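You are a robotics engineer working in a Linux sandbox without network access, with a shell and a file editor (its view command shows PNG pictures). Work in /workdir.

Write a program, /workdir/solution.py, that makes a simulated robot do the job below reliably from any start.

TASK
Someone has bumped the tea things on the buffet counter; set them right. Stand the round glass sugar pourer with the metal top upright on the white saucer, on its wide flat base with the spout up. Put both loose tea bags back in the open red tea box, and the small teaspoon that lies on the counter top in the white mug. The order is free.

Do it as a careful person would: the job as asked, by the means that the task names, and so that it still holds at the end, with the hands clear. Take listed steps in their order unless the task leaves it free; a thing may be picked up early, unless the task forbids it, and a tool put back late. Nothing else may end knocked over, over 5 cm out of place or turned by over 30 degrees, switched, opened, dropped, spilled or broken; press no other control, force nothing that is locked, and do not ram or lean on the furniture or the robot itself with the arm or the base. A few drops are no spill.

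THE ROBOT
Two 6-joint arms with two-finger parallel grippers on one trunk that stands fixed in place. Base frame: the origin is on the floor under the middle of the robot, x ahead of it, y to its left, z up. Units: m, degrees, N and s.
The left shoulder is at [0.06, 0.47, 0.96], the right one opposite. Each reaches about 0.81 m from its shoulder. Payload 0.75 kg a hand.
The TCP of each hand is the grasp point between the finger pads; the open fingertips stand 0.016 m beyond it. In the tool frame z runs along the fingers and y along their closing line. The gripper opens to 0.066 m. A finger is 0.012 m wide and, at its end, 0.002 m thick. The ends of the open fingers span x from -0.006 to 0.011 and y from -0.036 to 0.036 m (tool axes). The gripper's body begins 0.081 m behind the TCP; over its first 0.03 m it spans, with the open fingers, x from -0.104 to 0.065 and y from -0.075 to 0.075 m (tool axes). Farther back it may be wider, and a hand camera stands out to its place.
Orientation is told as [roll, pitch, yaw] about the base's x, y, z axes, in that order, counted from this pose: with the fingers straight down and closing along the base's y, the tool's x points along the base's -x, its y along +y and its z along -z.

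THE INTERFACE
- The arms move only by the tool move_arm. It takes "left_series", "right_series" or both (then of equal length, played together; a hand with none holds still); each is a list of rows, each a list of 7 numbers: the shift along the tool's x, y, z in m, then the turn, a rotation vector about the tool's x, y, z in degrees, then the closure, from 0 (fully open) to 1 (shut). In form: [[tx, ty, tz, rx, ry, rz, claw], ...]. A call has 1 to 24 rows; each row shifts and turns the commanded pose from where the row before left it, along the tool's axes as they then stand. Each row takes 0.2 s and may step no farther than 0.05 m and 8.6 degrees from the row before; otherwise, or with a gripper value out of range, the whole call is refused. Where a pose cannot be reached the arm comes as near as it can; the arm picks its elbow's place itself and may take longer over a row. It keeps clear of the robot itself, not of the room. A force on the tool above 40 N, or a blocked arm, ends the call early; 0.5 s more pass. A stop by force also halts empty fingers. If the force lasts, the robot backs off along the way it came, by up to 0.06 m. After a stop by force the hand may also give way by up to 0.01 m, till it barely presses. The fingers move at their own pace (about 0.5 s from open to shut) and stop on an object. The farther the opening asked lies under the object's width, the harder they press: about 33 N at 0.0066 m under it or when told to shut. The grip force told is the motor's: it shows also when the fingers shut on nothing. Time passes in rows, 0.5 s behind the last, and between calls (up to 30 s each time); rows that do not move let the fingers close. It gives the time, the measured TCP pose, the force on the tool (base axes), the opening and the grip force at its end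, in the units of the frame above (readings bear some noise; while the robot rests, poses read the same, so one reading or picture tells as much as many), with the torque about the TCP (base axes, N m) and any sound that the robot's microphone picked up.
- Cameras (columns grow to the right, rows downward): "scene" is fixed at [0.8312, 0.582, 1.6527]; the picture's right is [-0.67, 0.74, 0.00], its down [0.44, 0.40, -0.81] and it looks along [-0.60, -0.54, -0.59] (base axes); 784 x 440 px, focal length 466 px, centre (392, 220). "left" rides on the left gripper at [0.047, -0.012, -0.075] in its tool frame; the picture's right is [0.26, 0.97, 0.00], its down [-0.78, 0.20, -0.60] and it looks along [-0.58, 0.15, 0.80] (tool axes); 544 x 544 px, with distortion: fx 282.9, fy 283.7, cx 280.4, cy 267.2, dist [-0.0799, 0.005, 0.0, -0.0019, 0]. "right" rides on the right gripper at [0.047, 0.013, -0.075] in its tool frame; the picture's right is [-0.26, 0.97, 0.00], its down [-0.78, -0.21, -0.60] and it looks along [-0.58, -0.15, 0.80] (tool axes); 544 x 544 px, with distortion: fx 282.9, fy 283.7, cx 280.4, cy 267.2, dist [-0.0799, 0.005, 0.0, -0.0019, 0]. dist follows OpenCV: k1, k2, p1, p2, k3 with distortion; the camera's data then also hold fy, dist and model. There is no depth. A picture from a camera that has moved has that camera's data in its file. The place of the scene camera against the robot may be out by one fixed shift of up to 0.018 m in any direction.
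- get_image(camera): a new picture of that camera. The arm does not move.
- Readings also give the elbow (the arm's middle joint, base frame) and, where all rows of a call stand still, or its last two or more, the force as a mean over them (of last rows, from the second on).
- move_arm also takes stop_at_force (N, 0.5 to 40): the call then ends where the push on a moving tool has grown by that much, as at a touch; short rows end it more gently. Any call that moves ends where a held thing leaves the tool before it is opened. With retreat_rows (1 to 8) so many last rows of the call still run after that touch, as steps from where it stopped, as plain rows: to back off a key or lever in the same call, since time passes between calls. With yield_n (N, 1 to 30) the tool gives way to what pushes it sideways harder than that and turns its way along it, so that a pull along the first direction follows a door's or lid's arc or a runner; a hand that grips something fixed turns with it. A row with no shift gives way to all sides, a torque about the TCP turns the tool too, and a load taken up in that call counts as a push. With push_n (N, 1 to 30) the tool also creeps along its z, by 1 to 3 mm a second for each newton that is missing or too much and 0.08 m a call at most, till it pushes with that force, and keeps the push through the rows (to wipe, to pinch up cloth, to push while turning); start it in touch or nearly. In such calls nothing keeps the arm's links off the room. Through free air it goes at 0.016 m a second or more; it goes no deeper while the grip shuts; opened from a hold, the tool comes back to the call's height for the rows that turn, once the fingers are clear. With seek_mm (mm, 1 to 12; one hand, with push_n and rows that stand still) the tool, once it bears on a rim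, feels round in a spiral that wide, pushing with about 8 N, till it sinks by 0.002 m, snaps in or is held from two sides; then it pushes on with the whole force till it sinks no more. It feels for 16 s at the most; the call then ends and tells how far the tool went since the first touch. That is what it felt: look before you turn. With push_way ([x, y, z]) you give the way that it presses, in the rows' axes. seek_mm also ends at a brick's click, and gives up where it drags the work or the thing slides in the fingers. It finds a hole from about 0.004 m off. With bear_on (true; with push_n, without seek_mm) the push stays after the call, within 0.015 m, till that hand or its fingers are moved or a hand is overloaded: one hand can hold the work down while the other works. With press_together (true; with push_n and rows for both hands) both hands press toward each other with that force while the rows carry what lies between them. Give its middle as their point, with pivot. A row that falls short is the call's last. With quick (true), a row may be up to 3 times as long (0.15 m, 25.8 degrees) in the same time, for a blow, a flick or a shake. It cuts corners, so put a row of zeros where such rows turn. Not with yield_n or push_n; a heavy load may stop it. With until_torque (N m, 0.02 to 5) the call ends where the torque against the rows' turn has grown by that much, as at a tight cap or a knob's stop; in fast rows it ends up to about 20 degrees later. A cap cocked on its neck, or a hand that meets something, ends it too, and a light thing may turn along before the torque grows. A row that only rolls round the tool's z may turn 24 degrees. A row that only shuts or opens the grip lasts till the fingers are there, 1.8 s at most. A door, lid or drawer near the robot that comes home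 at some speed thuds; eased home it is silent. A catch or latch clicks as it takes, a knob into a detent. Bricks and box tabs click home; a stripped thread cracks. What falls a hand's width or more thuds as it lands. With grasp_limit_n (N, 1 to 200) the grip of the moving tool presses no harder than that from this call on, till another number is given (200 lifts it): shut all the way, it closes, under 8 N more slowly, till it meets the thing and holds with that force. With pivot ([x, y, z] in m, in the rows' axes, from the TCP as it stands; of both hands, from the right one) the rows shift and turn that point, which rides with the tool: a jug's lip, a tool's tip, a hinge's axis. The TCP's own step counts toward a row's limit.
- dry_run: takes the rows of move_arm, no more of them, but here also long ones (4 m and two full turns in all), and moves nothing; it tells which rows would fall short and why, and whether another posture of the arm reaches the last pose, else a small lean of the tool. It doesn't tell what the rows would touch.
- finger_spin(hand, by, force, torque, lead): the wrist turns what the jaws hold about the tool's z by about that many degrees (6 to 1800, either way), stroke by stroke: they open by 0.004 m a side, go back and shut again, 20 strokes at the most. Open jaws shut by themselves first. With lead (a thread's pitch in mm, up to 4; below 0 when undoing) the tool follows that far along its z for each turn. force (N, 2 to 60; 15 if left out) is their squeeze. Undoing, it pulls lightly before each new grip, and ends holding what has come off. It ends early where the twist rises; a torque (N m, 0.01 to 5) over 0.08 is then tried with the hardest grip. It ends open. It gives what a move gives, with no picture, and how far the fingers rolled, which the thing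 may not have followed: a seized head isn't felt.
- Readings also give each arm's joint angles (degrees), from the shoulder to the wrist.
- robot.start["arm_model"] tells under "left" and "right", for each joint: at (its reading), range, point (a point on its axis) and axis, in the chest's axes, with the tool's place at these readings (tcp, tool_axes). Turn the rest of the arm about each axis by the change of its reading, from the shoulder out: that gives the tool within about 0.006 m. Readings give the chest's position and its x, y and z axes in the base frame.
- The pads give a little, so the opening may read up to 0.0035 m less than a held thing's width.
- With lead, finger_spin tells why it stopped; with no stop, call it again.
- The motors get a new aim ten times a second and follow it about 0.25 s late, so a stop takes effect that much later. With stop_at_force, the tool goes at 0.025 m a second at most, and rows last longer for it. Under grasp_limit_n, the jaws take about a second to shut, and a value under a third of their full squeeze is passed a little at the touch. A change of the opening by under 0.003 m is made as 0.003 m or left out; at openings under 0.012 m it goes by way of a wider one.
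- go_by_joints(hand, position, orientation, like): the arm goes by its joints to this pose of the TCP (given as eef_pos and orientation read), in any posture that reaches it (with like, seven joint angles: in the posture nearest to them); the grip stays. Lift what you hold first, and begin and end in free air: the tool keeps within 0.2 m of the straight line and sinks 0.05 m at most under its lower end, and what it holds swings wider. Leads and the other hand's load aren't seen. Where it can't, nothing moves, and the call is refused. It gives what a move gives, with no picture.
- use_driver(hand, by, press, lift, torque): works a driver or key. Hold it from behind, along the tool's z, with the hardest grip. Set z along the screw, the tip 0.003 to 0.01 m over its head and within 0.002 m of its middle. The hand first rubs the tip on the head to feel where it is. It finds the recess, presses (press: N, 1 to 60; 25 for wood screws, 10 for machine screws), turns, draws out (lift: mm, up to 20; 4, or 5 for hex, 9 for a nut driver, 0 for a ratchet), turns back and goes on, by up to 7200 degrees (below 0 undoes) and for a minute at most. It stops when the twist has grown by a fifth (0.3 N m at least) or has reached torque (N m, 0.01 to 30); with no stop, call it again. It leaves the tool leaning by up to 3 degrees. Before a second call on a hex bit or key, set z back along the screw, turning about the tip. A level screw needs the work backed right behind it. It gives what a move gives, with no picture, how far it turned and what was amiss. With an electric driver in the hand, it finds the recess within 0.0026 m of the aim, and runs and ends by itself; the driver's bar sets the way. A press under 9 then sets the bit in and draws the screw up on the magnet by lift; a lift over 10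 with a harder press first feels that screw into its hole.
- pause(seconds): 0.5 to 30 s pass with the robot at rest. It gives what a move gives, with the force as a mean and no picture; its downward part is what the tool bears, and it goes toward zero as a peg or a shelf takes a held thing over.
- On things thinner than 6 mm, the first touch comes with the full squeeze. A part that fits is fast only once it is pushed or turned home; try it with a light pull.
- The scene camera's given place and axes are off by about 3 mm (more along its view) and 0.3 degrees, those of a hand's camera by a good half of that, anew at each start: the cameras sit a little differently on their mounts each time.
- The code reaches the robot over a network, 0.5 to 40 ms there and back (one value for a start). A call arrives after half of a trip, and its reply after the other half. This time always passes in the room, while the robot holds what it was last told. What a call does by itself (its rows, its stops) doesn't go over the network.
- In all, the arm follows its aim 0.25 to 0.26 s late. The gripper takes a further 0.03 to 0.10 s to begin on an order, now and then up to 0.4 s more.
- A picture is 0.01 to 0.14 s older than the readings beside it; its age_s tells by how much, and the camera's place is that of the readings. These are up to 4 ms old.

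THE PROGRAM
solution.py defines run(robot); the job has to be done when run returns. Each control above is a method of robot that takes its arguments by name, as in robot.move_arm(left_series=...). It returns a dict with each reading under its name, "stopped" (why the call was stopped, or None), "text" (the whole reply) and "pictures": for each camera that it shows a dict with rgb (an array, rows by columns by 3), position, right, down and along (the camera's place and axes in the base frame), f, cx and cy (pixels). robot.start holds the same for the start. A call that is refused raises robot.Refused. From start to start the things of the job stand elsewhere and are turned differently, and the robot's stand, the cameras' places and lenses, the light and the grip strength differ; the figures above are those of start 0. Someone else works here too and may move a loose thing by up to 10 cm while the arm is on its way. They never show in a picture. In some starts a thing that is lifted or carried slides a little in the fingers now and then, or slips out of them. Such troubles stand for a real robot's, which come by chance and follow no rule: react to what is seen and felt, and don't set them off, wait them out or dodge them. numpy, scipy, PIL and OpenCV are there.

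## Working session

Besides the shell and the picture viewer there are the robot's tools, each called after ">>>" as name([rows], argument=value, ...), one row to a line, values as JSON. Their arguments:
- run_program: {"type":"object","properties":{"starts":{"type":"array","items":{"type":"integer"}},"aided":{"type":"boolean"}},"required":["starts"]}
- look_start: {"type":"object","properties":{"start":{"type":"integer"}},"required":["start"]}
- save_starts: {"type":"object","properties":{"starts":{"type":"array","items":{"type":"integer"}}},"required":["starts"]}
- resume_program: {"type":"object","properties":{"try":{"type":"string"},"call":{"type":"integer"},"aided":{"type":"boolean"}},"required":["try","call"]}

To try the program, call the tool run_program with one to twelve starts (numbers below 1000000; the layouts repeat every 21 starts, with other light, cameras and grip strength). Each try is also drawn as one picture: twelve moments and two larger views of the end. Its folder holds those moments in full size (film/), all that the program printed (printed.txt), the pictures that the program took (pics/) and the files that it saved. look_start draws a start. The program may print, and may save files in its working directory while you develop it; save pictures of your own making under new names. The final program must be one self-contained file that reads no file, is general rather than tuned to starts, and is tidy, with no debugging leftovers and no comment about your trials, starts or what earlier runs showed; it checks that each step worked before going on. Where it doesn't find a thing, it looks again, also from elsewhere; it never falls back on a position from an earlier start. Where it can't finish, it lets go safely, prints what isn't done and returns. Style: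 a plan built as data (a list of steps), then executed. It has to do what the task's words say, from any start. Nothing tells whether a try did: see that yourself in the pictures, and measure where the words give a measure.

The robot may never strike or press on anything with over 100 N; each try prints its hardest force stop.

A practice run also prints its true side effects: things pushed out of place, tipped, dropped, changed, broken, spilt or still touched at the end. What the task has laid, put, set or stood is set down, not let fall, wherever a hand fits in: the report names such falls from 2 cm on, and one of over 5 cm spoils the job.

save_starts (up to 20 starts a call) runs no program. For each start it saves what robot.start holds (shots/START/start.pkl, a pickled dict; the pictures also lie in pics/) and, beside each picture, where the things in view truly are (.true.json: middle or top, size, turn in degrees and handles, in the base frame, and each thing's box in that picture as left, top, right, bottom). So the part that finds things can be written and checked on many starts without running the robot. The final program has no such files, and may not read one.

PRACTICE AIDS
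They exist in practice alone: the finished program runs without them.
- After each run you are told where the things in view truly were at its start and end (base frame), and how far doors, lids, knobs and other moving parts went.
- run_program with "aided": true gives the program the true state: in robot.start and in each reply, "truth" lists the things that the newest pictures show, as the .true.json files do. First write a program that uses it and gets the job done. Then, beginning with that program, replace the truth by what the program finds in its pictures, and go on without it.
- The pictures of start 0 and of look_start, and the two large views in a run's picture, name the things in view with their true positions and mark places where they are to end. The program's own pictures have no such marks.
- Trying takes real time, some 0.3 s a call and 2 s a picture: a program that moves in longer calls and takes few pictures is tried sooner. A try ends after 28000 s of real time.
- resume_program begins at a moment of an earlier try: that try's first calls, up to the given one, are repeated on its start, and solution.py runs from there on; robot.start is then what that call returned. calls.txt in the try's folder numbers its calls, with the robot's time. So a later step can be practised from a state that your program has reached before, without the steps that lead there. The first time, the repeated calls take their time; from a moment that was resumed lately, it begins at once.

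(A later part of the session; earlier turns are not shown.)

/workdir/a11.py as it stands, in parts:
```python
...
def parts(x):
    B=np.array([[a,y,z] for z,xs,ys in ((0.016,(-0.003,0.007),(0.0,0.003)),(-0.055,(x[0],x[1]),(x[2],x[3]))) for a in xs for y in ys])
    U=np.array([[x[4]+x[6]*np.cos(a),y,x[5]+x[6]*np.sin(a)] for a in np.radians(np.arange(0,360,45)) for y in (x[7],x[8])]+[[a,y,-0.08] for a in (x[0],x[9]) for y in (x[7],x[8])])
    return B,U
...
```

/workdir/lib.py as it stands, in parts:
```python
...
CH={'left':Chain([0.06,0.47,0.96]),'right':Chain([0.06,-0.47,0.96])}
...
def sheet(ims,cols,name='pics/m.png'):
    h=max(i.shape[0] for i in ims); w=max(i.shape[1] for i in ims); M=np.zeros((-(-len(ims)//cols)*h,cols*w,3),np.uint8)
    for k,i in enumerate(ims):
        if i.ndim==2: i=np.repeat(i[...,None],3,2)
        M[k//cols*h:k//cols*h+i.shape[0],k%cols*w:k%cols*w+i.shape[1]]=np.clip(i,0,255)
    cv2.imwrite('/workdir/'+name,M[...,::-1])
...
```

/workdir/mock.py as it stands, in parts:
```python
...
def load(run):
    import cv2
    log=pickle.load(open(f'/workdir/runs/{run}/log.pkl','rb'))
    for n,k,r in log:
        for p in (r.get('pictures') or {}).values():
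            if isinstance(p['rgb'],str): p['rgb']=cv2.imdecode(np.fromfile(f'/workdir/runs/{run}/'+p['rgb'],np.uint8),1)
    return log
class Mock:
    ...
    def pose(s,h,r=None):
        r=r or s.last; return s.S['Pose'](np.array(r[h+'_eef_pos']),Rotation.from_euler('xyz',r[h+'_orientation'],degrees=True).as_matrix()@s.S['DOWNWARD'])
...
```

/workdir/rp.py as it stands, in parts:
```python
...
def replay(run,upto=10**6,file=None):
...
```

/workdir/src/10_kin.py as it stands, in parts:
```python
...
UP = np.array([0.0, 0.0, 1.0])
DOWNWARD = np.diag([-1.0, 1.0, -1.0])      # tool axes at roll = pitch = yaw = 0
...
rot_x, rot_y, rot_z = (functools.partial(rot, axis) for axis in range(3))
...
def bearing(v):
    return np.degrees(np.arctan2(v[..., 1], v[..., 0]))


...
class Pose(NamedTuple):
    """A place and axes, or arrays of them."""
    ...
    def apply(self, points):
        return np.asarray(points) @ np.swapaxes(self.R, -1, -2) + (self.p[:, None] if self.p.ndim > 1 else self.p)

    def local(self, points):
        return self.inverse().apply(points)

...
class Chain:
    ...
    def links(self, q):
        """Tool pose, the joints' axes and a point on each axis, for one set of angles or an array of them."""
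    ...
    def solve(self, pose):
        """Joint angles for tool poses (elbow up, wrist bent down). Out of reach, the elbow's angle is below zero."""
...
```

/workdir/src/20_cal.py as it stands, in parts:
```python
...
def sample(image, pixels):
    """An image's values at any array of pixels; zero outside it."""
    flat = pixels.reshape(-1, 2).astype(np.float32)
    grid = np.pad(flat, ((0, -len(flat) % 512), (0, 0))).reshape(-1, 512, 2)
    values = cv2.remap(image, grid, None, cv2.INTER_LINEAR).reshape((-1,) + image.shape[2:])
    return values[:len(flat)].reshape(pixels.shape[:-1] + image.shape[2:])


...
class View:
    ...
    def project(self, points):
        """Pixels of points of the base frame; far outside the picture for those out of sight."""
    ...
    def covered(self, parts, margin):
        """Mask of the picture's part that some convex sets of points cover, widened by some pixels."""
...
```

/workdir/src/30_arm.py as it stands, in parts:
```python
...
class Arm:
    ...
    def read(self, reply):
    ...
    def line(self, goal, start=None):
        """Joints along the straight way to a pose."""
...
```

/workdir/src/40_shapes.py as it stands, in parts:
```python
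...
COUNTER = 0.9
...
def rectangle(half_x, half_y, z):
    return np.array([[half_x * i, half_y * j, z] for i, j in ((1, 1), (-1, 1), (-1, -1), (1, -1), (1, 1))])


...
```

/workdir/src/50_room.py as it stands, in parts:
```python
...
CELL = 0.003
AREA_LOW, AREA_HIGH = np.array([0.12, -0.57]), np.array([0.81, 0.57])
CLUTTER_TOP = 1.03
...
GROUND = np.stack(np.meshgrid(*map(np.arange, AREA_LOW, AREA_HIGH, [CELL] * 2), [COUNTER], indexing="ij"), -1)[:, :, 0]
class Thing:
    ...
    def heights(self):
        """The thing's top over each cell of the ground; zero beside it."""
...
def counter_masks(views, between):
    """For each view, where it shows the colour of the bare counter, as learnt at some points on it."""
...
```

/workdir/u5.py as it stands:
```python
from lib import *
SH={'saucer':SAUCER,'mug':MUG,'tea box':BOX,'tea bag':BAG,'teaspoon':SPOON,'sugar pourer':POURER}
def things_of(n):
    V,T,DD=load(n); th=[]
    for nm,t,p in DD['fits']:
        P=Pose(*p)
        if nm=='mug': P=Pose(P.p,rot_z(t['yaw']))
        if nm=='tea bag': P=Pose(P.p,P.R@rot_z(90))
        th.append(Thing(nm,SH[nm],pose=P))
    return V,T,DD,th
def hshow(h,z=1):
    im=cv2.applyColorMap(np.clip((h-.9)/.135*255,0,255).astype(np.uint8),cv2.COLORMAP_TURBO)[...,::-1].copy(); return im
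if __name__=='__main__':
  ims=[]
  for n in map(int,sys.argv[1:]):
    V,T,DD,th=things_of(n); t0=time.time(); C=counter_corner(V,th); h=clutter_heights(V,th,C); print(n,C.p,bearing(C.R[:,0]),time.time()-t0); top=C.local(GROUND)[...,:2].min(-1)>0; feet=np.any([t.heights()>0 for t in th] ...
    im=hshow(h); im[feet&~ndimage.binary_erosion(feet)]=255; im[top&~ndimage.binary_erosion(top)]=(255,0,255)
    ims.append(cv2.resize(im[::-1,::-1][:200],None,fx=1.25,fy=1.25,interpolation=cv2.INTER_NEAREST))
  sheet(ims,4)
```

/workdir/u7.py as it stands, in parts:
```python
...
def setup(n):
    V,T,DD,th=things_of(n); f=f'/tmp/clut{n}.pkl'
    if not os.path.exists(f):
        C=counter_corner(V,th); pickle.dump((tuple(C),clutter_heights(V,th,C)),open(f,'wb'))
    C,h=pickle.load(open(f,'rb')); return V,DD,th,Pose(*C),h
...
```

```bash
cd /workdir && cat src/10_kin.py; cat dry.py
```

```text
# ---------------------------------------------------------------- kinematics

UP = np.array([0.0, 0.0, 1.0])
DOWNWARD = np.diag([-1.0, 1.0, -1.0])      # tool axes at roll = pitch = yaw = 0
UPPER_ARM = np.array([0.05955, 0.0, 0.3])
FOREARM = 0.3
WRIST_TO_TCP = 0.1997
JOINT_LOW = np.array([-170.0, -100.0, 24.0, -150.0, 12.0, -168.0])
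JOINT_HIGH = np.array([170.0, 66.0, 172.0, 150.0, 121.0, 168.0])


def unit(v):
    v = np.asarray(v, float)
    return v / np.maximum(np.linalg.norm(v, axis=-1, keepdims=True), 1e-12)


def rot(axis, degrees):
    """Rotation matrices about the x, y or z axis (0, 1, 2), for one angle or an array of them."""
    angle = np.radians(degrees)
    matrix = np.zeros(np.shape(angle) + (3, 3))
    a, b = (axis + 1) % 3, (axis + 2) % 3
    matrix[..., axis, axis] = 1
    matrix[..., a, a] = matrix[..., b, b] = np.cos(angle)
    matrix[..., b, a], matrix[..., a, b] = np.sin(angle), -np.sin(angle)
    return matrix


rot_x, rot_y, rot_z = (functools.partial(rot, axis) for axis in range(3))


def turn(vector):
    """Rotation matrix of a rotation vector (radians)."""
    return cv2.Rodrigues(np.asarray(vector, float))[0]


def turn_of(matrix):
    """Rotation vector (radians) of a rotation matrix."""
    return Rotation.from_matrix(matrix).as_rotvec()


def bearing(v):
    return np.degrees(np.arctan2(v[..., 1], v[..., 0]))


def angle_between(a, b):
    return math.degrees(math.acos(np.clip(unit(a) @ unit(b), -1, 1)))


class Pose(NamedTuple):
    """A place and axes, or arrays of them."""
    p: np.ndarray
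    R: np.ndarray

    def __matmul__(self, other):
        return Pose(self.p + (self.R @ other.p[..., None])[..., 0], self.R @ other.R)

    def inverse(self):
        back = np.swapaxes(self.R, -1, -2)
        return Pose(-(back @ self.p[..., None])[..., 0], back)

    def apply(self, points):
        return np.asarray(points) @ np.swapaxes(self.R, -1, -2) + (self.p[:, None] if self.p.ndim > 1 else self.p)

    def local(self, points):
        return self.inverse().apply(points)

    def pick(self, index):
        return Pose(self.p[index], self.R[index])

    def moved(self, shift):
        return Pose(self.p + shift, self.R)

    def toward(self, other, share):
        return Pose(self.p + (other.p - self.p) * share, self.R @ turn(turn_of(self.R.T @ other.R) * share))

    def gap(self, other):
        """Distance (m) and angle (degrees) to another pose."""
        return np.linalg.norm(other.p - self.p), math.degrees(np.linalg.norm(turn_of(self.R.T @ other.R)))


class Chain:
    """The six joints of one arm; angles in degrees."""

    def __init__(self, shoulder):
        self.shoulder = np.asarray(shoulder, float)

    def links(self, q):
        """Tool pose, the joints' axes and a point on each axis, for one set of angles or an array of them."""
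        q = np.transpose(q)
        waist = rot_z(q[0])
        upper = waist @ rot_y(q[1])
        fore = upper @ rot_y(q[2])
        rolled = fore @ rot_z(q[3])
        tool = rolled @ rot_y(q[4]) @ rot_z(q[5])
        elbow = self.shoulder + upper @ UPPER_ARM
        wrist = elbow + fore[..., 2] * FOREARM
        axes = np.array([waist[..., 2], waist[..., 1], waist[..., 1], fore[..., 2], rolled[..., 1], tool[..., 2]])
        points = np.array(np.broadcast_arrays(self.shoulder, self.shoulder, elbow, wrist, wrist, wrist))
        return Pose(wrist + tool[..., 2] * WRIST_TO_TCP, tool), axes, points

    def pose(self, q):
        return self.links(q)[0]

    def solve(self, pose):
        """Joint angles for tool poses (elbow up, wrist bent down). Out of reach, the elbow's angle is below zero."""
        wrist = pose.p - pose.R[..., 2] * WRIST_TO_TCP - self.shoulder
        length = np.linalg.norm(UPPER_ARM)
        cosine = ((wrist ** 2).sum(-1) - length ** 2 - FOREARM ** 2) / (2 * length * FOREARM)
        bend = np.arccos(np.clip(cosine, -1, 1))
        crank = math.atan2(UPPER_ARM[0], UPPER_ARM[2])
        lean = (np.arctan2(np.hypot(wrist[..., 0], wrist[..., 1]), wrist[..., 2])
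                - np.arctan2(FOREARM * np.sin(bend), length + FOREARM * np.cos(bend)))
        waist, shoulder, elbow = bearing(wrist), np.degrees(lean - crank), np.degrees(bend + crank)
        m = rot_y(-shoulder - elbow) @ rot_z(-waist) @ pose.R
        hand = np.degrees([np.arctan2(m[..., 1, 2], m[..., 0, 2]), np.arccos(np.clip(m[..., 2, 2], -1, 1)),
                           np.arctan2(m[..., 2, 1], -m[..., 2, 0])])
        return np.stack([waist, shoulder, np.where(cosine > 1, 100 * (1 - cosine), elbow), *hand], -1)
"""dry.py N..: the whole job kinematically on layout N with perception bypassed."""
import sys,runpy,pickle,os,glob,mock,numpy as np,time
for n in sys.argv[1:]:
    S=runpy.run_path('/workdir/solution.py'); S=S['run'].__globals__; J=S['Job']; S['NOSAVE']=True
    import u7
    V,DD,th,C,h=u7.setup(int(n)+100 if int(n)<100 else int(n))
    def survey(s,v):
        w=s.world
        if w.corner is not None: return
        bags=iter(('first tea bag','second tea bag'))
        for t in th: w.things[next(bags) if t.name=='tea bag' else t.name].pose=S['Pose'](*t.pose)
        w.corner,w.clutter=S['Pose'](*C),h
        for k,a in s.arms.items(): a.offsets=np.degrees(DD['errors'][k][:6]); a.synchronise()
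        if os.environ.get('ONLY'): s.done|={k for k in s.faults if os.environ['ONLY'] not in k}; [setattr(w.things[k],'pose',None) for k in s.done if 'bag' in k or 'spoon' in k]
    J.survey=survey; S['World'].find=lambda s,*a,**k:True; J.confirm=lambda *a:True
    S['World'].sightings=lambda *a:[]; S['spoon_in']=lambda m,v:S['Find'](1,S['Pose'](m.p+[0,0,.075],S['rot_y'](90)))
    S['Transfer'].holding=lambda s:s.hold is not None; S['spy']=lambda *a:None
    osh=S['Arm'].shut
    def shut(s,f): osh(s,f); s.opening=.054 if f in(6,20) else .005; s.claw=1-s.opening/.066
    S['Arm'].shut=shut
    log=pickle.load(open('/workdir/runs/019_start28/log.pkl','rb')); d=f'/tmp/mock{n}'; os.makedirs(d,exist_ok=True); os.chdir(d); t0=time.time()
    try: S['run'](mock.Mock(S,log,0,True))
    finally:
        os.chdir('/workdir'); keep=os.environ.get('G','plan|release|swing|TROUBLE|FAULT|route|viewpoint|free|escape|rror').split('|')
        print(f'== {n} {time.time()-t0:.0f}s\n'+'\n'.join(l for l in open(d+'/notes.txt').read().split('\n') if any(k in l for k in keep)),flush=True)
```

```bash
cd /workdir && python3 -c "
import cv2,numpy as np
a=cv2.imread('runs/021_start58/film/04_162s.png'); print(a.shape)
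cv2.imwrite('pics/m.png',cv2.resize(a,None,fx=1.6,fy=1.6,interpolation=cv2.INTER_CUBIC))
"; cat > t2.py <<'E'
from lib import *
import mock
log=pickle.load(open('runs/021_start58/log.pkl','rb'))
for i in (55,57,65,66,73,79,209,213,214):
    r=log[i][2]; ax=Rotation.from_euler('xyz',r['left_orientation'],degrees=True).as_matrix()@DOWNWARD
    P=Pose(np.array(r['left_eef_pos']),ax); q=CH['left'].solve(P); t,a,p=CH['left'].links(q)
    print(i,'tcp',P.p,'z',ax[:,2].round(2),'x',ax[:,0].round(2),'q',q.round(),'elbow',p[2].round(3),'wrist',p[3].round(3))
    for n,pt in (('prunespoon',[0.485,0.291,0.962]),('prune',[0.48,0.373,0.95]),('box',[.533,.127,.978])): print('     ',n,P.local(np.array(pt)).round(3))
E
python3 t2.py
```

```text
(400, 640, 3)
55 tcp [0.3979 0.1227 0.956 ] z [-0.14 -0.53 -0.83] x [-0.36 -0.76  0.55] q [-33.  19.  90. -36.  64. -85.] elbow [0.19  0.384 1.223] wrist [0.427 0.229 1.122]
      prunespoon [-0.155 -0.017 -0.107]
      prune [-0.222  0.02  -0.14 ]
      box [-0.04  -0.125 -0.04 ]
57 tcp [0.3951 0.1251 0.9446] z [-0.16 -0.52 -0.84] x [-0.34 -0.77  0.54] q [-33.  20.  91. -36.  64. -86.] elbow [0.194 0.382 1.221] wrist [0.428 0.228 1.112]
      prunespoon [-0.149 -0.023 -0.115]
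      prune [-0.217  0.013 -0.147]
      box [-0.03  -0.129 -0.051]
65 tcp [0.397  0.1241 0.9252] z [-0.15 -0.52 -0.84] x [-0.35 -0.76  0.54] q [-33.  22.  93. -37.  60. -83.] elbow [0.199 0.379 1.217] wrist [0.427 0.229 1.093]
      prunespoon [-0.138 -0.021 -0.132]
      prune [-0.206  0.015 -0.164]
      box [-0.021 -0.128 -0.066]
66 tcp [0.399  0.1235 0.9203] z [-0.15 -0.54 -0.83] x [-0.36 -0.76  0.55] q [-33.  22.  93. -38.  59. -81.] elbow [0.201 0.378 1.215] wrist [0.428 0.23  1.086]
      prunespoon [-0.134 -0.02  -0.137]
      prune [-0.201  0.017 -0.17 ]
      box [-0.019 -0.127 -0.069]
73 tcp [0.4018 0.1208 0.9499] z [-0.24 -0.49 -0.83] x [-0.48 -0.69  0.55] q [-33.  24.  84. -35.  72. -78.] elbow [0.21  0.374 1.209] wrist [0.45  0.22  1.117]
      prunespoon [-0.15   0.019 -0.114]
      prune [-0.211  0.068 -0.144]
      box [-0.052 -0.109 -0.058]
79 tcp [0.4017 0.1189 0.9225] z [-0.25 -0.48 -0.84] x [-0.48 -0.69  0.54] q [-33.  27.  85. -35.  69. -76.] elbow [0.218 0.367 1.201] wrist [0.452 0.215 1.09 ]
      prunespoon [-0.138  0.02  -0.137]
      prune [-0.198  0.069 -0.165]
      box [-0.039 -0.109 -0.084]
209 tcp [0.5869 0.1954 0.9341] z [ 0.23 -0.22 -0.95] x [-0.77  0.56 -0.31] q [-26.  39.  57.  -6.  66.  12.] elbow [0.272 0.368 1.155] wrist [0.541 0.239 1.124]
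      prunespoon [ 0.123  0.015 -0.071]
      prune [ 0.176  0.078 -0.078]
      box [-0.01  -0.089 -0.039]
213 tcp [0.587  0.1963 0.93  ] z [ 0.23 -0.22 -0.95] x [-0.77  0.55 -0.32] q [-26.  39.  58.  -6.  65.  12.] elbow [0.272 0.368 1.156] wrist [0.541 0.24  1.119]
      prunespoon [ 0.121  0.014 -0.075]
      prune [ 0.174  0.078 -0.082]
      box [-0.012 -0.09  -0.043]
214 tcp [0.5876 0.1953 0.9219] z [ 0.24 -0.22 -0.95] x [-0.77  0.55 -0.32] q [-26.  39.  59.  -6.  64.  12.] elbow [0.273 0.368 1.155] wrist [0.54  0.24  1.111]
      prunespoon [ 0.119  0.015 -0.083]
      prune [ 0.172  0.078 -0.091]
      box [-0.014 -0.09  -0.051]
```

View /workdir/pics/m.png

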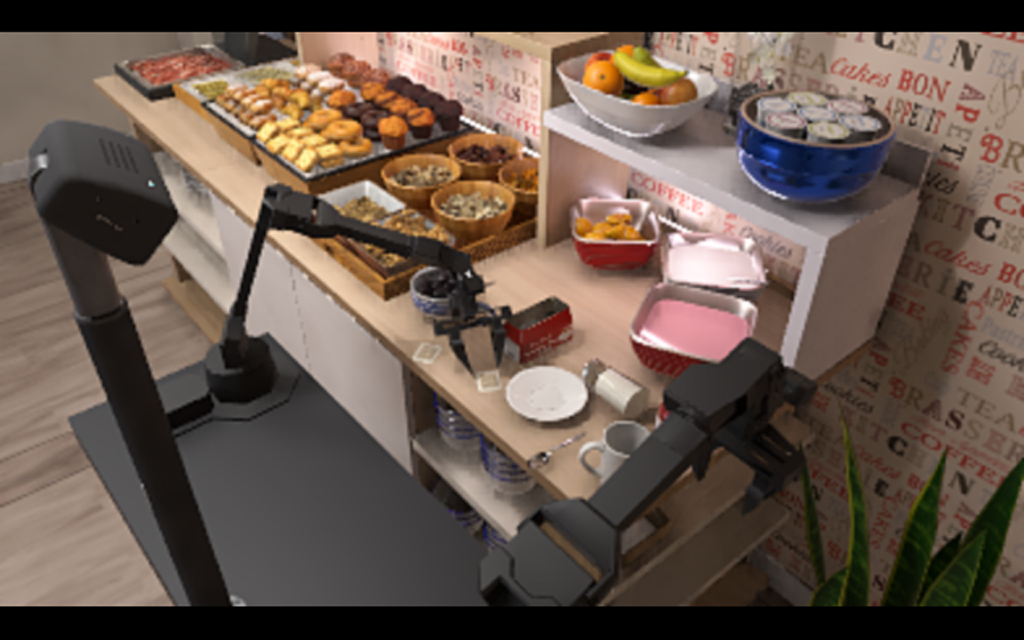

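```bash
cd /workdir && cat > t3.py <<'E'
import rp,numpy as np,cv2,pickle
S,job,log=rp.replay('021_start58',70)
w=job.world; h=w.heights()
im=cv2.applyColorMap(np.uint8(np.clip((h-.9)/.14,0,1)*255),cv2.COLORMAP_JET); im=cv2.resize(im,None,fx=3,fy=3,interpolation=cv2.INTER_NEAREST)
def px(p): c=(np.asarray(p)[...,:2]-S['AREA_LOW'])/S['CELL']*3; return np.round(c[...,::-1]).astype(int)
for n,k,r in log[:30]:
    for t in r.get('truth') or []:
        if t['name'] in('prune spoon','handled bowl','tea box'):
            last=t
            if t['name']=='prune spoon': sp=t
            if t['name']=='tea box': bx=t
            if t['name']=='handled bowl': hb=t
print(sp);print(bx);print(hb); print(w.things['tea box'].pose)
a=job.arms['left']; T=a.tool
for v,T,o,c in job.seen: 
    if c==60: break
print(c,T)
for p in px(T.apply(np.r_[S['PALM'],S['fingers'](.066)])): cv2.circle(im,tuple(p.tolist()),1,(255,255,255),-1)
d=S['rot_z'](sp['yaw'])[:,0]*max(sp['size'])/2*np.cos(np.radians(sp['tilt']))
cv2.line(im,tuple(px(sp['centre']-d).tolist()),tuple(px(sp['centre']+d).tolist()),(0,0,0),2)
cv2.imwrite('pics/m.png',im[::-1,::-1])
E
time python3 t3.py
```

```text
MOCK replay ends at 70 move_arm
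{'name': 'prune spoon', 'centre': [0.48, 0.291, 0.962], 'size': [0.194, 0.042, 0.02], 'yaw': -83.0, 'tilt': 34, 'foot_top_z': [0.899, 1.025]}
{'name': 'tea box', 'centre': [0.528, 0.128, 0.939], 'size': [0.14, 0.066, 0.078], 'yaw': -1.0, 'tilt': 0, 'foot_top_z': [0.9, 0.978]}
{'name': 'handled bowl', 'centre': [0.474, 0.304, 0.937], 'size': [0.22, 0.131, 0.075], 'yaw': -88.0, 'tilt': 0, 'foot_top_z': [0.9, 0.975]}
Pose(p=array([0.5272, 0.1335, 0.9   ]), R=array([[ 1.    ,  0.0035,  0.    ],
       [-0.0035,  1.    ,  0.    ],
       [ 0.    ,  0.    ,  1.    ]]))
60 Pose(p=array([0.3968, 0.1313, 0.949 ]), R=array([[-0.3019, -0.9376, -0.1728],
       [-0.7688,  0.3466, -0.5375],
       [ 0.5638, -0.0294, -0.8254]]))
real	0m52.975s
user	0m56.419s
sys	0m0.907s
```

View /workdir/pics/m.png

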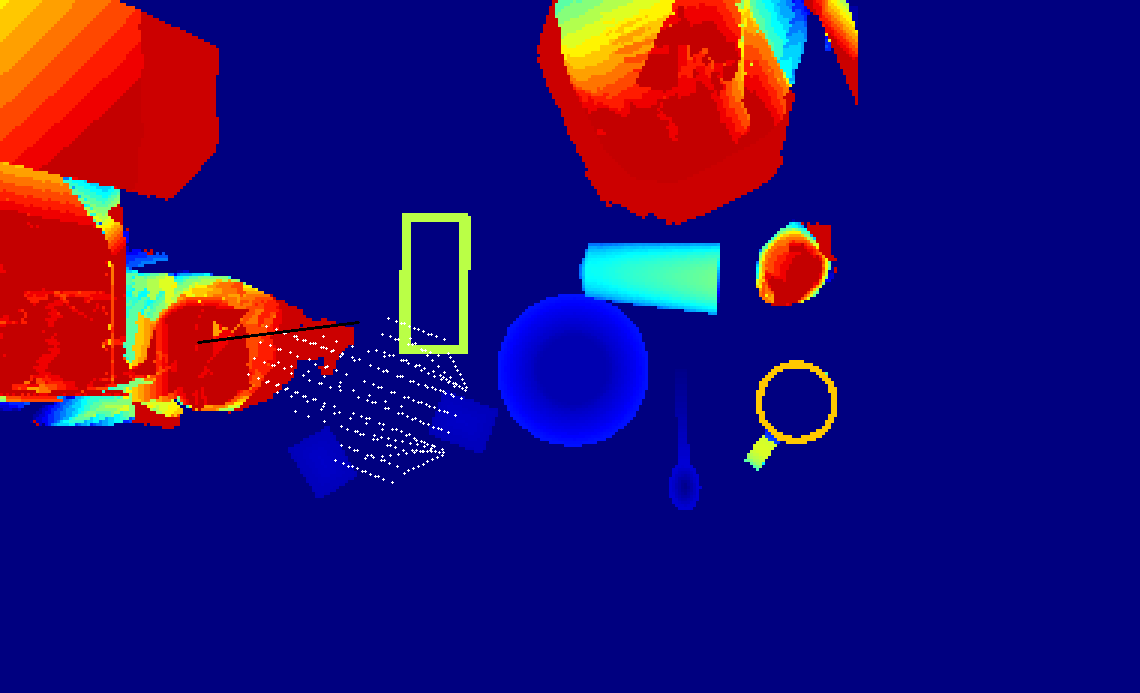

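```bash
cd /workdir && cat u7.py | head -30; cat > t4.py <<'E'
from lib import *
import u7
ims=[]
for n in range(121,142):
    V,DD,th,C,h=u7.setup(n)
    T={t['name']:t for t in DD['truth']}
    sp,hb=T.get('prune spoon'),T.get('handled bowl')
    if sp is None or hb is None: print(n,'none'); continue
    box=[t for t in th if t.name=='tea box'][0]; sh=box.pose.p[:2]-T['tea box']['centre'][:2] if 'tea box' in T else np.zeros(2)
    Cc=Pose(*C)
    print(n,Cc.local(np.array(sp['centre'])).round(3),round(sp['yaw']-bearing(Cc.R[:,0])),sp['tilt'],Cc.local(np.array(hb['centre'])).round(3),round(hb['yaw']-bearing(Cc.R[:,0])),(sh*1000).round())
    H=np.max([h]+[t.heights() for t in th],0)
    im=cv2.applyColorMap(np.uint8(np.clip((H-.9)/.14,0,1)*255),cv2.COLORMAP_JET); im=cv2.resize(im,None,fx=3,fy=3,interpolation=cv2.INTER_NEAREST)
    def px(p): c=(np.asarray(p)[...,:2]+sh-AREA_LOW)/CELL*3; return np.round(c[...,::-1]).astype(np.int32)
    d=rot_z(sp['yaw'])[:,0]*.097*np.cos(np.radians(sp['tilt']))
    cv2.line(im,tuple(px(sp['centre']-d).tolist()),tuple(px(sp['centre']+d).tolist()),(255,255,255),2)
    cv2.polylines(im,[px(Pose(np.array(hb['centre']),rot_z(hb['yaw'])).apply(rectangle(.11,.0655,0)))],True,(0,0,0),1)
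    c=px(hb['centre']); im=np.pad(im,((200,200),(200,200),(0,0)))[c[1]+200-120:c[1]+200+120,c[0]+200-180:c[0]+200+100]
    im=np.ascontiguousarray(im[::-1,::-1,::-1]); cv2.putText(im,str(n-100),(5,20),0,.6,(255,255,255),2); ims.append(im)
sheet(ims,6)
E
time python3 t4.py
```

```text
from u5 import *
import os
class A(Arm):
    def __init__(s,side,DD): s.side=side; s.chain=CH[side]; s.offsets=np.degrees(DD['errors'][side][:6])
def setup(n):
    V,T,DD,th=things_of(n); f=f'/tmp/clut{n}.pkl'
    if not os.path.exists(f):
        C=counter_corner(V,th); pickle.dump((tuple(C),clutter_heights(V,th,C)),open(f,'wb'))
    C,h=pickle.load(open(f,'rb')); return V,DD,th,Pose(*C),h
if __name__=='__main__':
  kinds=os.environ.get('K','bsp')
  for n in map(int,sys.argv[1:]):
    V,DD,th,C,h=setup(n); by=lambda k:[t for t in th if t.name==k]; left=list(th)
    for K,cls,t,g,sides in [('b',BagToBoxByItsEnds if 'e' in kinds else BagToBox,b,by('tea box')[0],['left']) for b in by('tea bag')]+[('s',SpoonToMug,by('teaspoon')[0],by('mug')[0],['right']),('p',PourerToSaucer,by('sugar pourer')[0],by('saucer')[0],['right','left'])]:
        left.remove(t)
        if K not in kinds: continue
        t0=time.time(); sp=Space(np.max([h]+[o.heights() for o in left],0),C); t1=time.time(); tr=cls(t,g)
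        for side in sides:
            a=A(side,DD); c,x,y=tr.plan(a,sp); G,op,gc=tr.grips(*x); hold=G.inverse()@t.pose; Rl,hold,rc=tr.releases(hold,*y)
            g1=hand_gaps(sp,G,op).min(); g2=hand_gaps(sp,Rl,tr.width+tr.let_go,hold.apply(tr.outline) if tr.inside else None).min()
            f=lambda v:' '.join('%.0f'%(k*1000 if abs(k)<.07 else k) for k in v)
            print(n,K,side[0],'c%.1f'%c,'gap %.0f %.0f'%(g1*1e3,g2*1e3),'x',f(x),'y',f(y),'el %.0f %.0f'%(a.chain.solve(G)[2],a.chain.solve(Rl)[2]),'%.0fs'%(time.time()-t1),flush=True)
121 [0.162 0.586 0.062] -81 34 [0.156 0.6   0.037] -87 [-3.  1.]
122 [0.166 0.581 0.062] -81 34 [0.159 0.595 0.037] -87 [-9. -3.]
123 [0.156 0.58  0.062] -82 34 [0.151 0.594 0.037] -88 [5. 3.]
124 [0.149 0.593 0.062] -80 34 [0.143 0.606 0.037] -86 [ 9. -7.]
125 [0.157 0.583 0.062] -82 34 [0.152 0.596 0.037] -87 [6. 5.]
126 [0.152 0.597 0.062] -80 34 [0.145 0.611 0.037] -86 [ 7. -8.]
127 [0.153 0.592 0.062] -80 34 [0.146 0.605 0.037] -86 [ 7. -5.]
128 [0.156 0.59  0.062] -82 34 [0.15  0.603 0.037] -88 [ 8. -1.]
129 [0.154 0.588 0.062] -82 34 [0.148 0.602 0.037] -86 [ 5. -1.]
130 [0.164 0.582 0.062] -82 34 [0.157 0.595 0.037] -88 [3. 7.]
131 [0.158 0.587 0.062] -82 34 [0.152 0.6   0.037] -88 [5. 4.]
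132 [0.16  0.586 0.062] -82 34 [0.154 0.599 0.037] -86 [ 0. -1.]
133 [0.158 0.587 0.062] -82 34 [0.153 0.601 0.037] -86 [3. 2.]
134 [0.161 0.584 0.062] -81 34 [0.154 0.598 0.037] -87 [3. 3.]
135 [0.158 0.588 0.062] -81 34 [0.151 0.601 0.037] -87 [ 4. -6.]
136 [0.155 0.588 0.062] -81 34 [0.148 0.602 0.037] -86 [ 6. -4.]
137 [0.161 0.579 0.062] -82 34 [0.155 0.592 0.037] -88 [1. 6.]
138 [0.154 0.586 0.062] -82 34 [0.147 0.599 0.037] -88 [9. 4.]
139 [0.163 0.585 0.062] -82 34 [0.158 0.598 0.037] -88 [2. 9.]
140 [0.15  0.589 0.062] -80 34 [0.143 0.601 0.037] -86 [10. -4.]
141 [0.156 0.588 0.062] -80 34 [0.149 0.601 0.037] -86 [ 6. -4.]
real	0m0.673s
user	0m0.630s
sys	0m0.233s
```

View /workdir/pics/m.png

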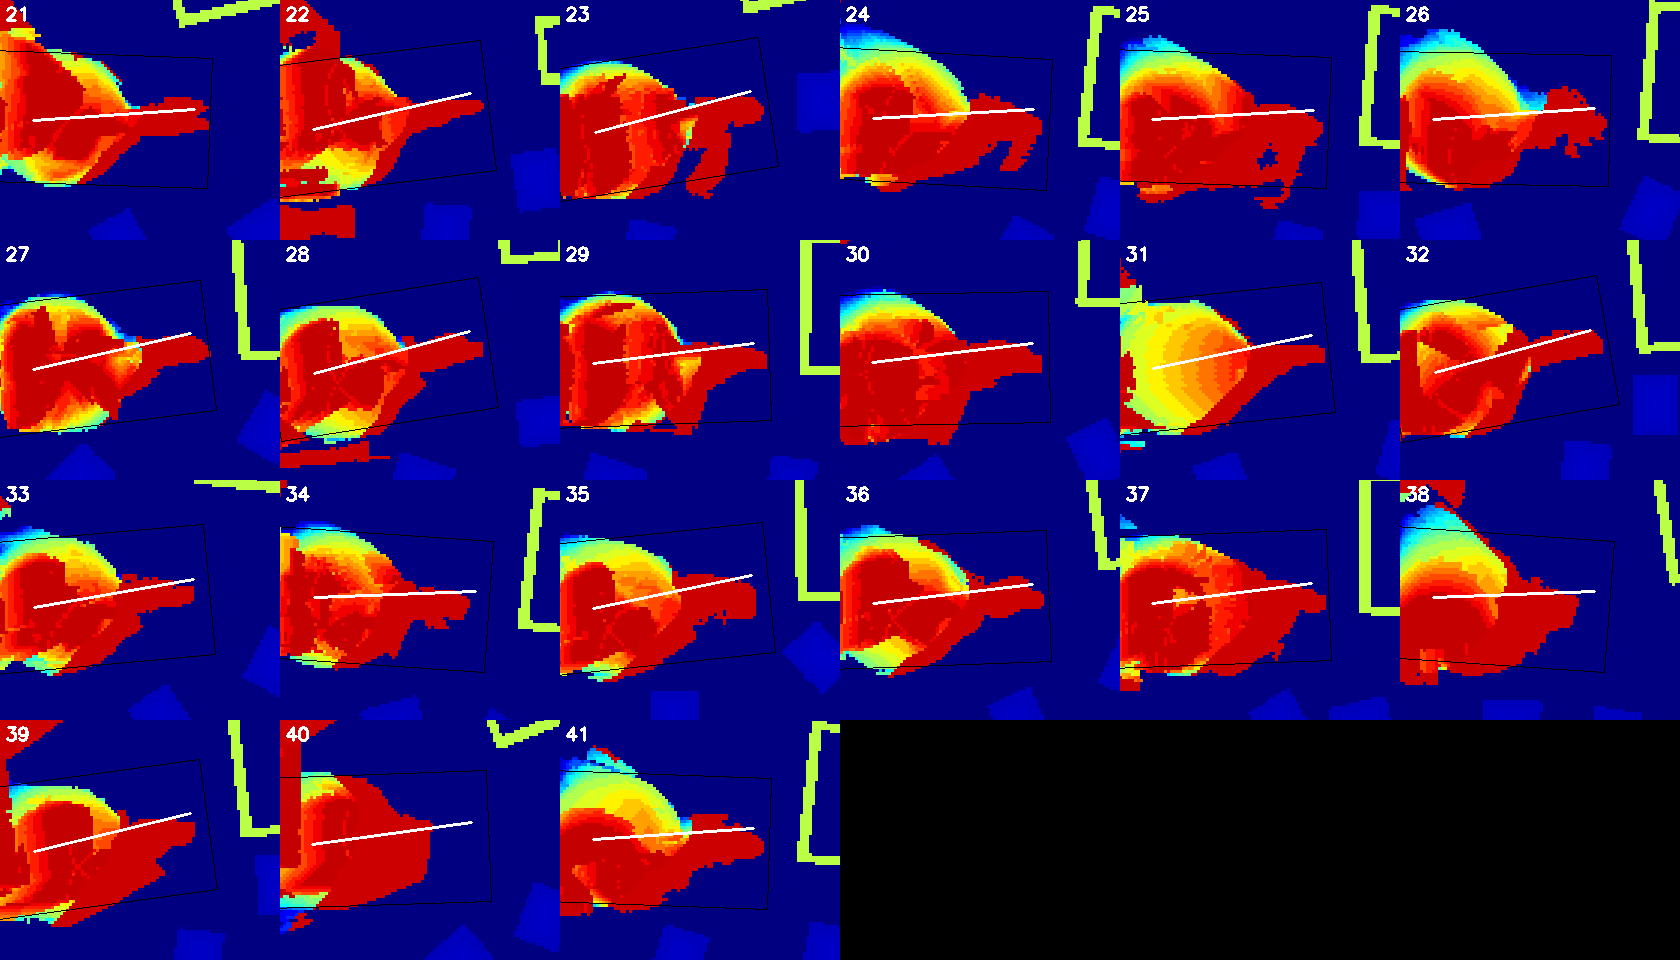

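```bash
cd /workdir && cat > t5.py <<'E'
from lib import *
import u7,os
# cache votes
for n in range(121,142):
    f=f'/tmp/votes{n}.npz'
    if os.path.exists(f): continue
    V,DD,things,corner,h=u7.setup(n); views=V
    inside = corner.local(GROUND)[..., :2].min(-1) > 0.004
    feet = np.any([thing.heights() > 0 for thing in things], 0)
    apart = ndimage.distance_transform_edt(~feet) * CELL
    top = corner.apply(np.mgrid[0.004:1:0.02, 0.004:1.6:0.02, :1].reshape(3, -1).T)
    labels = []
    for view, bare in zip(views, counter_masks(views, GROUND[inside & (apart > 0.01) & (apart < 0.05)])):
        flat, tall = (view.covered([part for thing in things if (thing.shape.level > 0.03) == high
                                    for part in thing.parts()], 3) for high in (False, True))
        known = view.free & ~tall & view.covered([top], 0)
        labels.append(np.dstack([known, known & (bare | flat)]).astype(np.float32))
    levels = np.arange(0.002, CLUTTER_TOP - COUNTER, 0.006)
    votes = np.array([sum(sample(label, view.project(GROUND + UP * z)) for view, label in zip(views, labels)) for z in levels])
    np.savez_compressed(f,votes=votes.astype(np.float16),inside=inside,apart=apart)
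E
time python3 t5.py; cat > t6.py <<'E'
from lib import *
import u7
def away(m): return ndimage.distance_transform_edt(~m)*CELL
def clutter(votes,inside,apart):
    levels = np.arange(0.002, CLUTTER_TOP - COUNTER, 0.006)
    solid = (votes[..., 1] < 0.25 * votes[..., 0]) & inside & (apart > 0.008)
    standing = ndimage.binary_opening(solid[0], iterations=3)
    solid &= (away(standing) < 0.1) | (votes[...,0]>2.5)
    lumps = ndimage.label(solid)[0]
    solid &= np.isin(lumps, lumps[0][standing])
    heights = COUNTER + (solid * (levels[:, None, None] + 0.003)).max(0)
    tall = heights > COUNTER+0.04
    overhang = tall & (away(standing) > 0.025)
    jutting = tall & (away(away(~tall) > 0.022) > 0.04)
    return np.where(overhang | (away(jutting)<0.018), CLUTTER_TOP, heights)
ims=[]
for n in range(121,142):
    V,DD,th,C,h=u7.setup(n); D=np.load(f'/tmp/votes{n}.npz'); h=clutter(D['votes'].astype(np.float32),D['inside'],D['apart'])
    T={t['name']:t for t in DD['truth']}
    sp,hb=T.get('prune spoon'),T.get('handled bowl')
    box=[t for t in th if t.name=='tea box'][0]; sh=box.pose.p[:2]-T['tea box']['centre'][:2] if 'tea box' in T else np.zeros(2)
    H=np.max([h]+[t.heights() for t in th],0)
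    im=cv2.applyColorMap(np.uint8(np.clip((H-.9)/.14,0,1)*255),cv2.COLORMAP_JET)
    def px(p): c=(np.asarray(p)[...,:2]+sh-AREA_LOW)/CELL; return np.round(c[...,::-1]).astype(np.int32)
    d=rot_z(sp['yaw'])[:,0]*.097*np.cos(np.radians(sp['tilt']))
    cv2.line(im,tuple(px(sp['centre']-d).tolist()),tuple(px(sp['centre']+d).tolist()),(255,255,255),1)
    im=np.ascontiguousarray(im[40:,50:][::-1,::-1,::-1]); cv2.putText(im,str(n-100),(5,180),0,.6,(255,255,255),2); ims.append(im)
sheet(ims,5)
E
python3 t6.py
```

```text
real	0m30.826s
user	0m30.859s
sys	0m0.160s
```

View /workdir/pics/m.png

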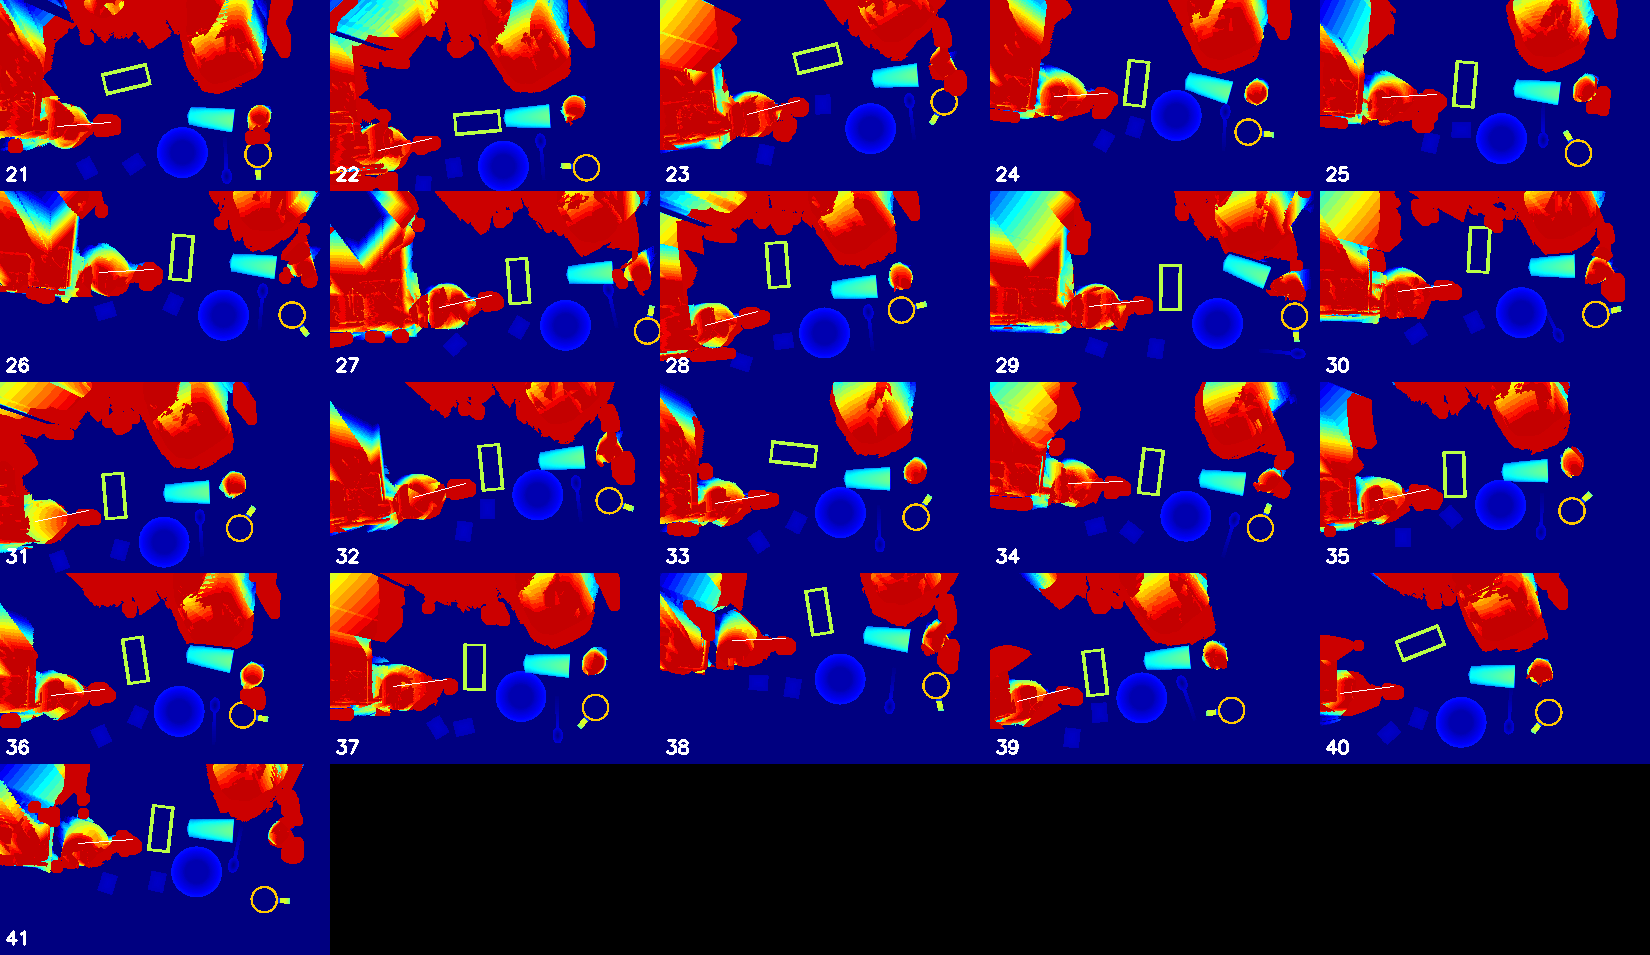

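```bash
cd /workdir && python3 - <<'E'
s=open('t6.py').read()
a=s.index("    solid &= (away"); b=s.index("ims=[]")
s=s[:a]+'''    sure = votes[...,0]>3.5
    solid &= away(standing) < np.where(sure,0.15,0.1)
    lumps = ndimage.label(solid)[0]
    solid &= np.isin(lumps, lumps[0][standing])
    heights = COUNTER + (solid * (levels[:, None, None] + 0.003)).max(0)
    tall = heights > COUNTER+0.04
    overhang = tall & (away(standing) > 0.025)
    jutting = (solid&sure)[levels>0.04].any(0) & (away(away(~tall) > 0.02) > 0.04) & (away(standing) > 0.05)
    return np.where(overhang | (away(jutting)<0.018)&(apart>0.008), CLUTTER_TOP, heights)
'''+s[b:]
open('t6.py','w').write(s)
E
python3 t6.py
```

```text
(no output)
```

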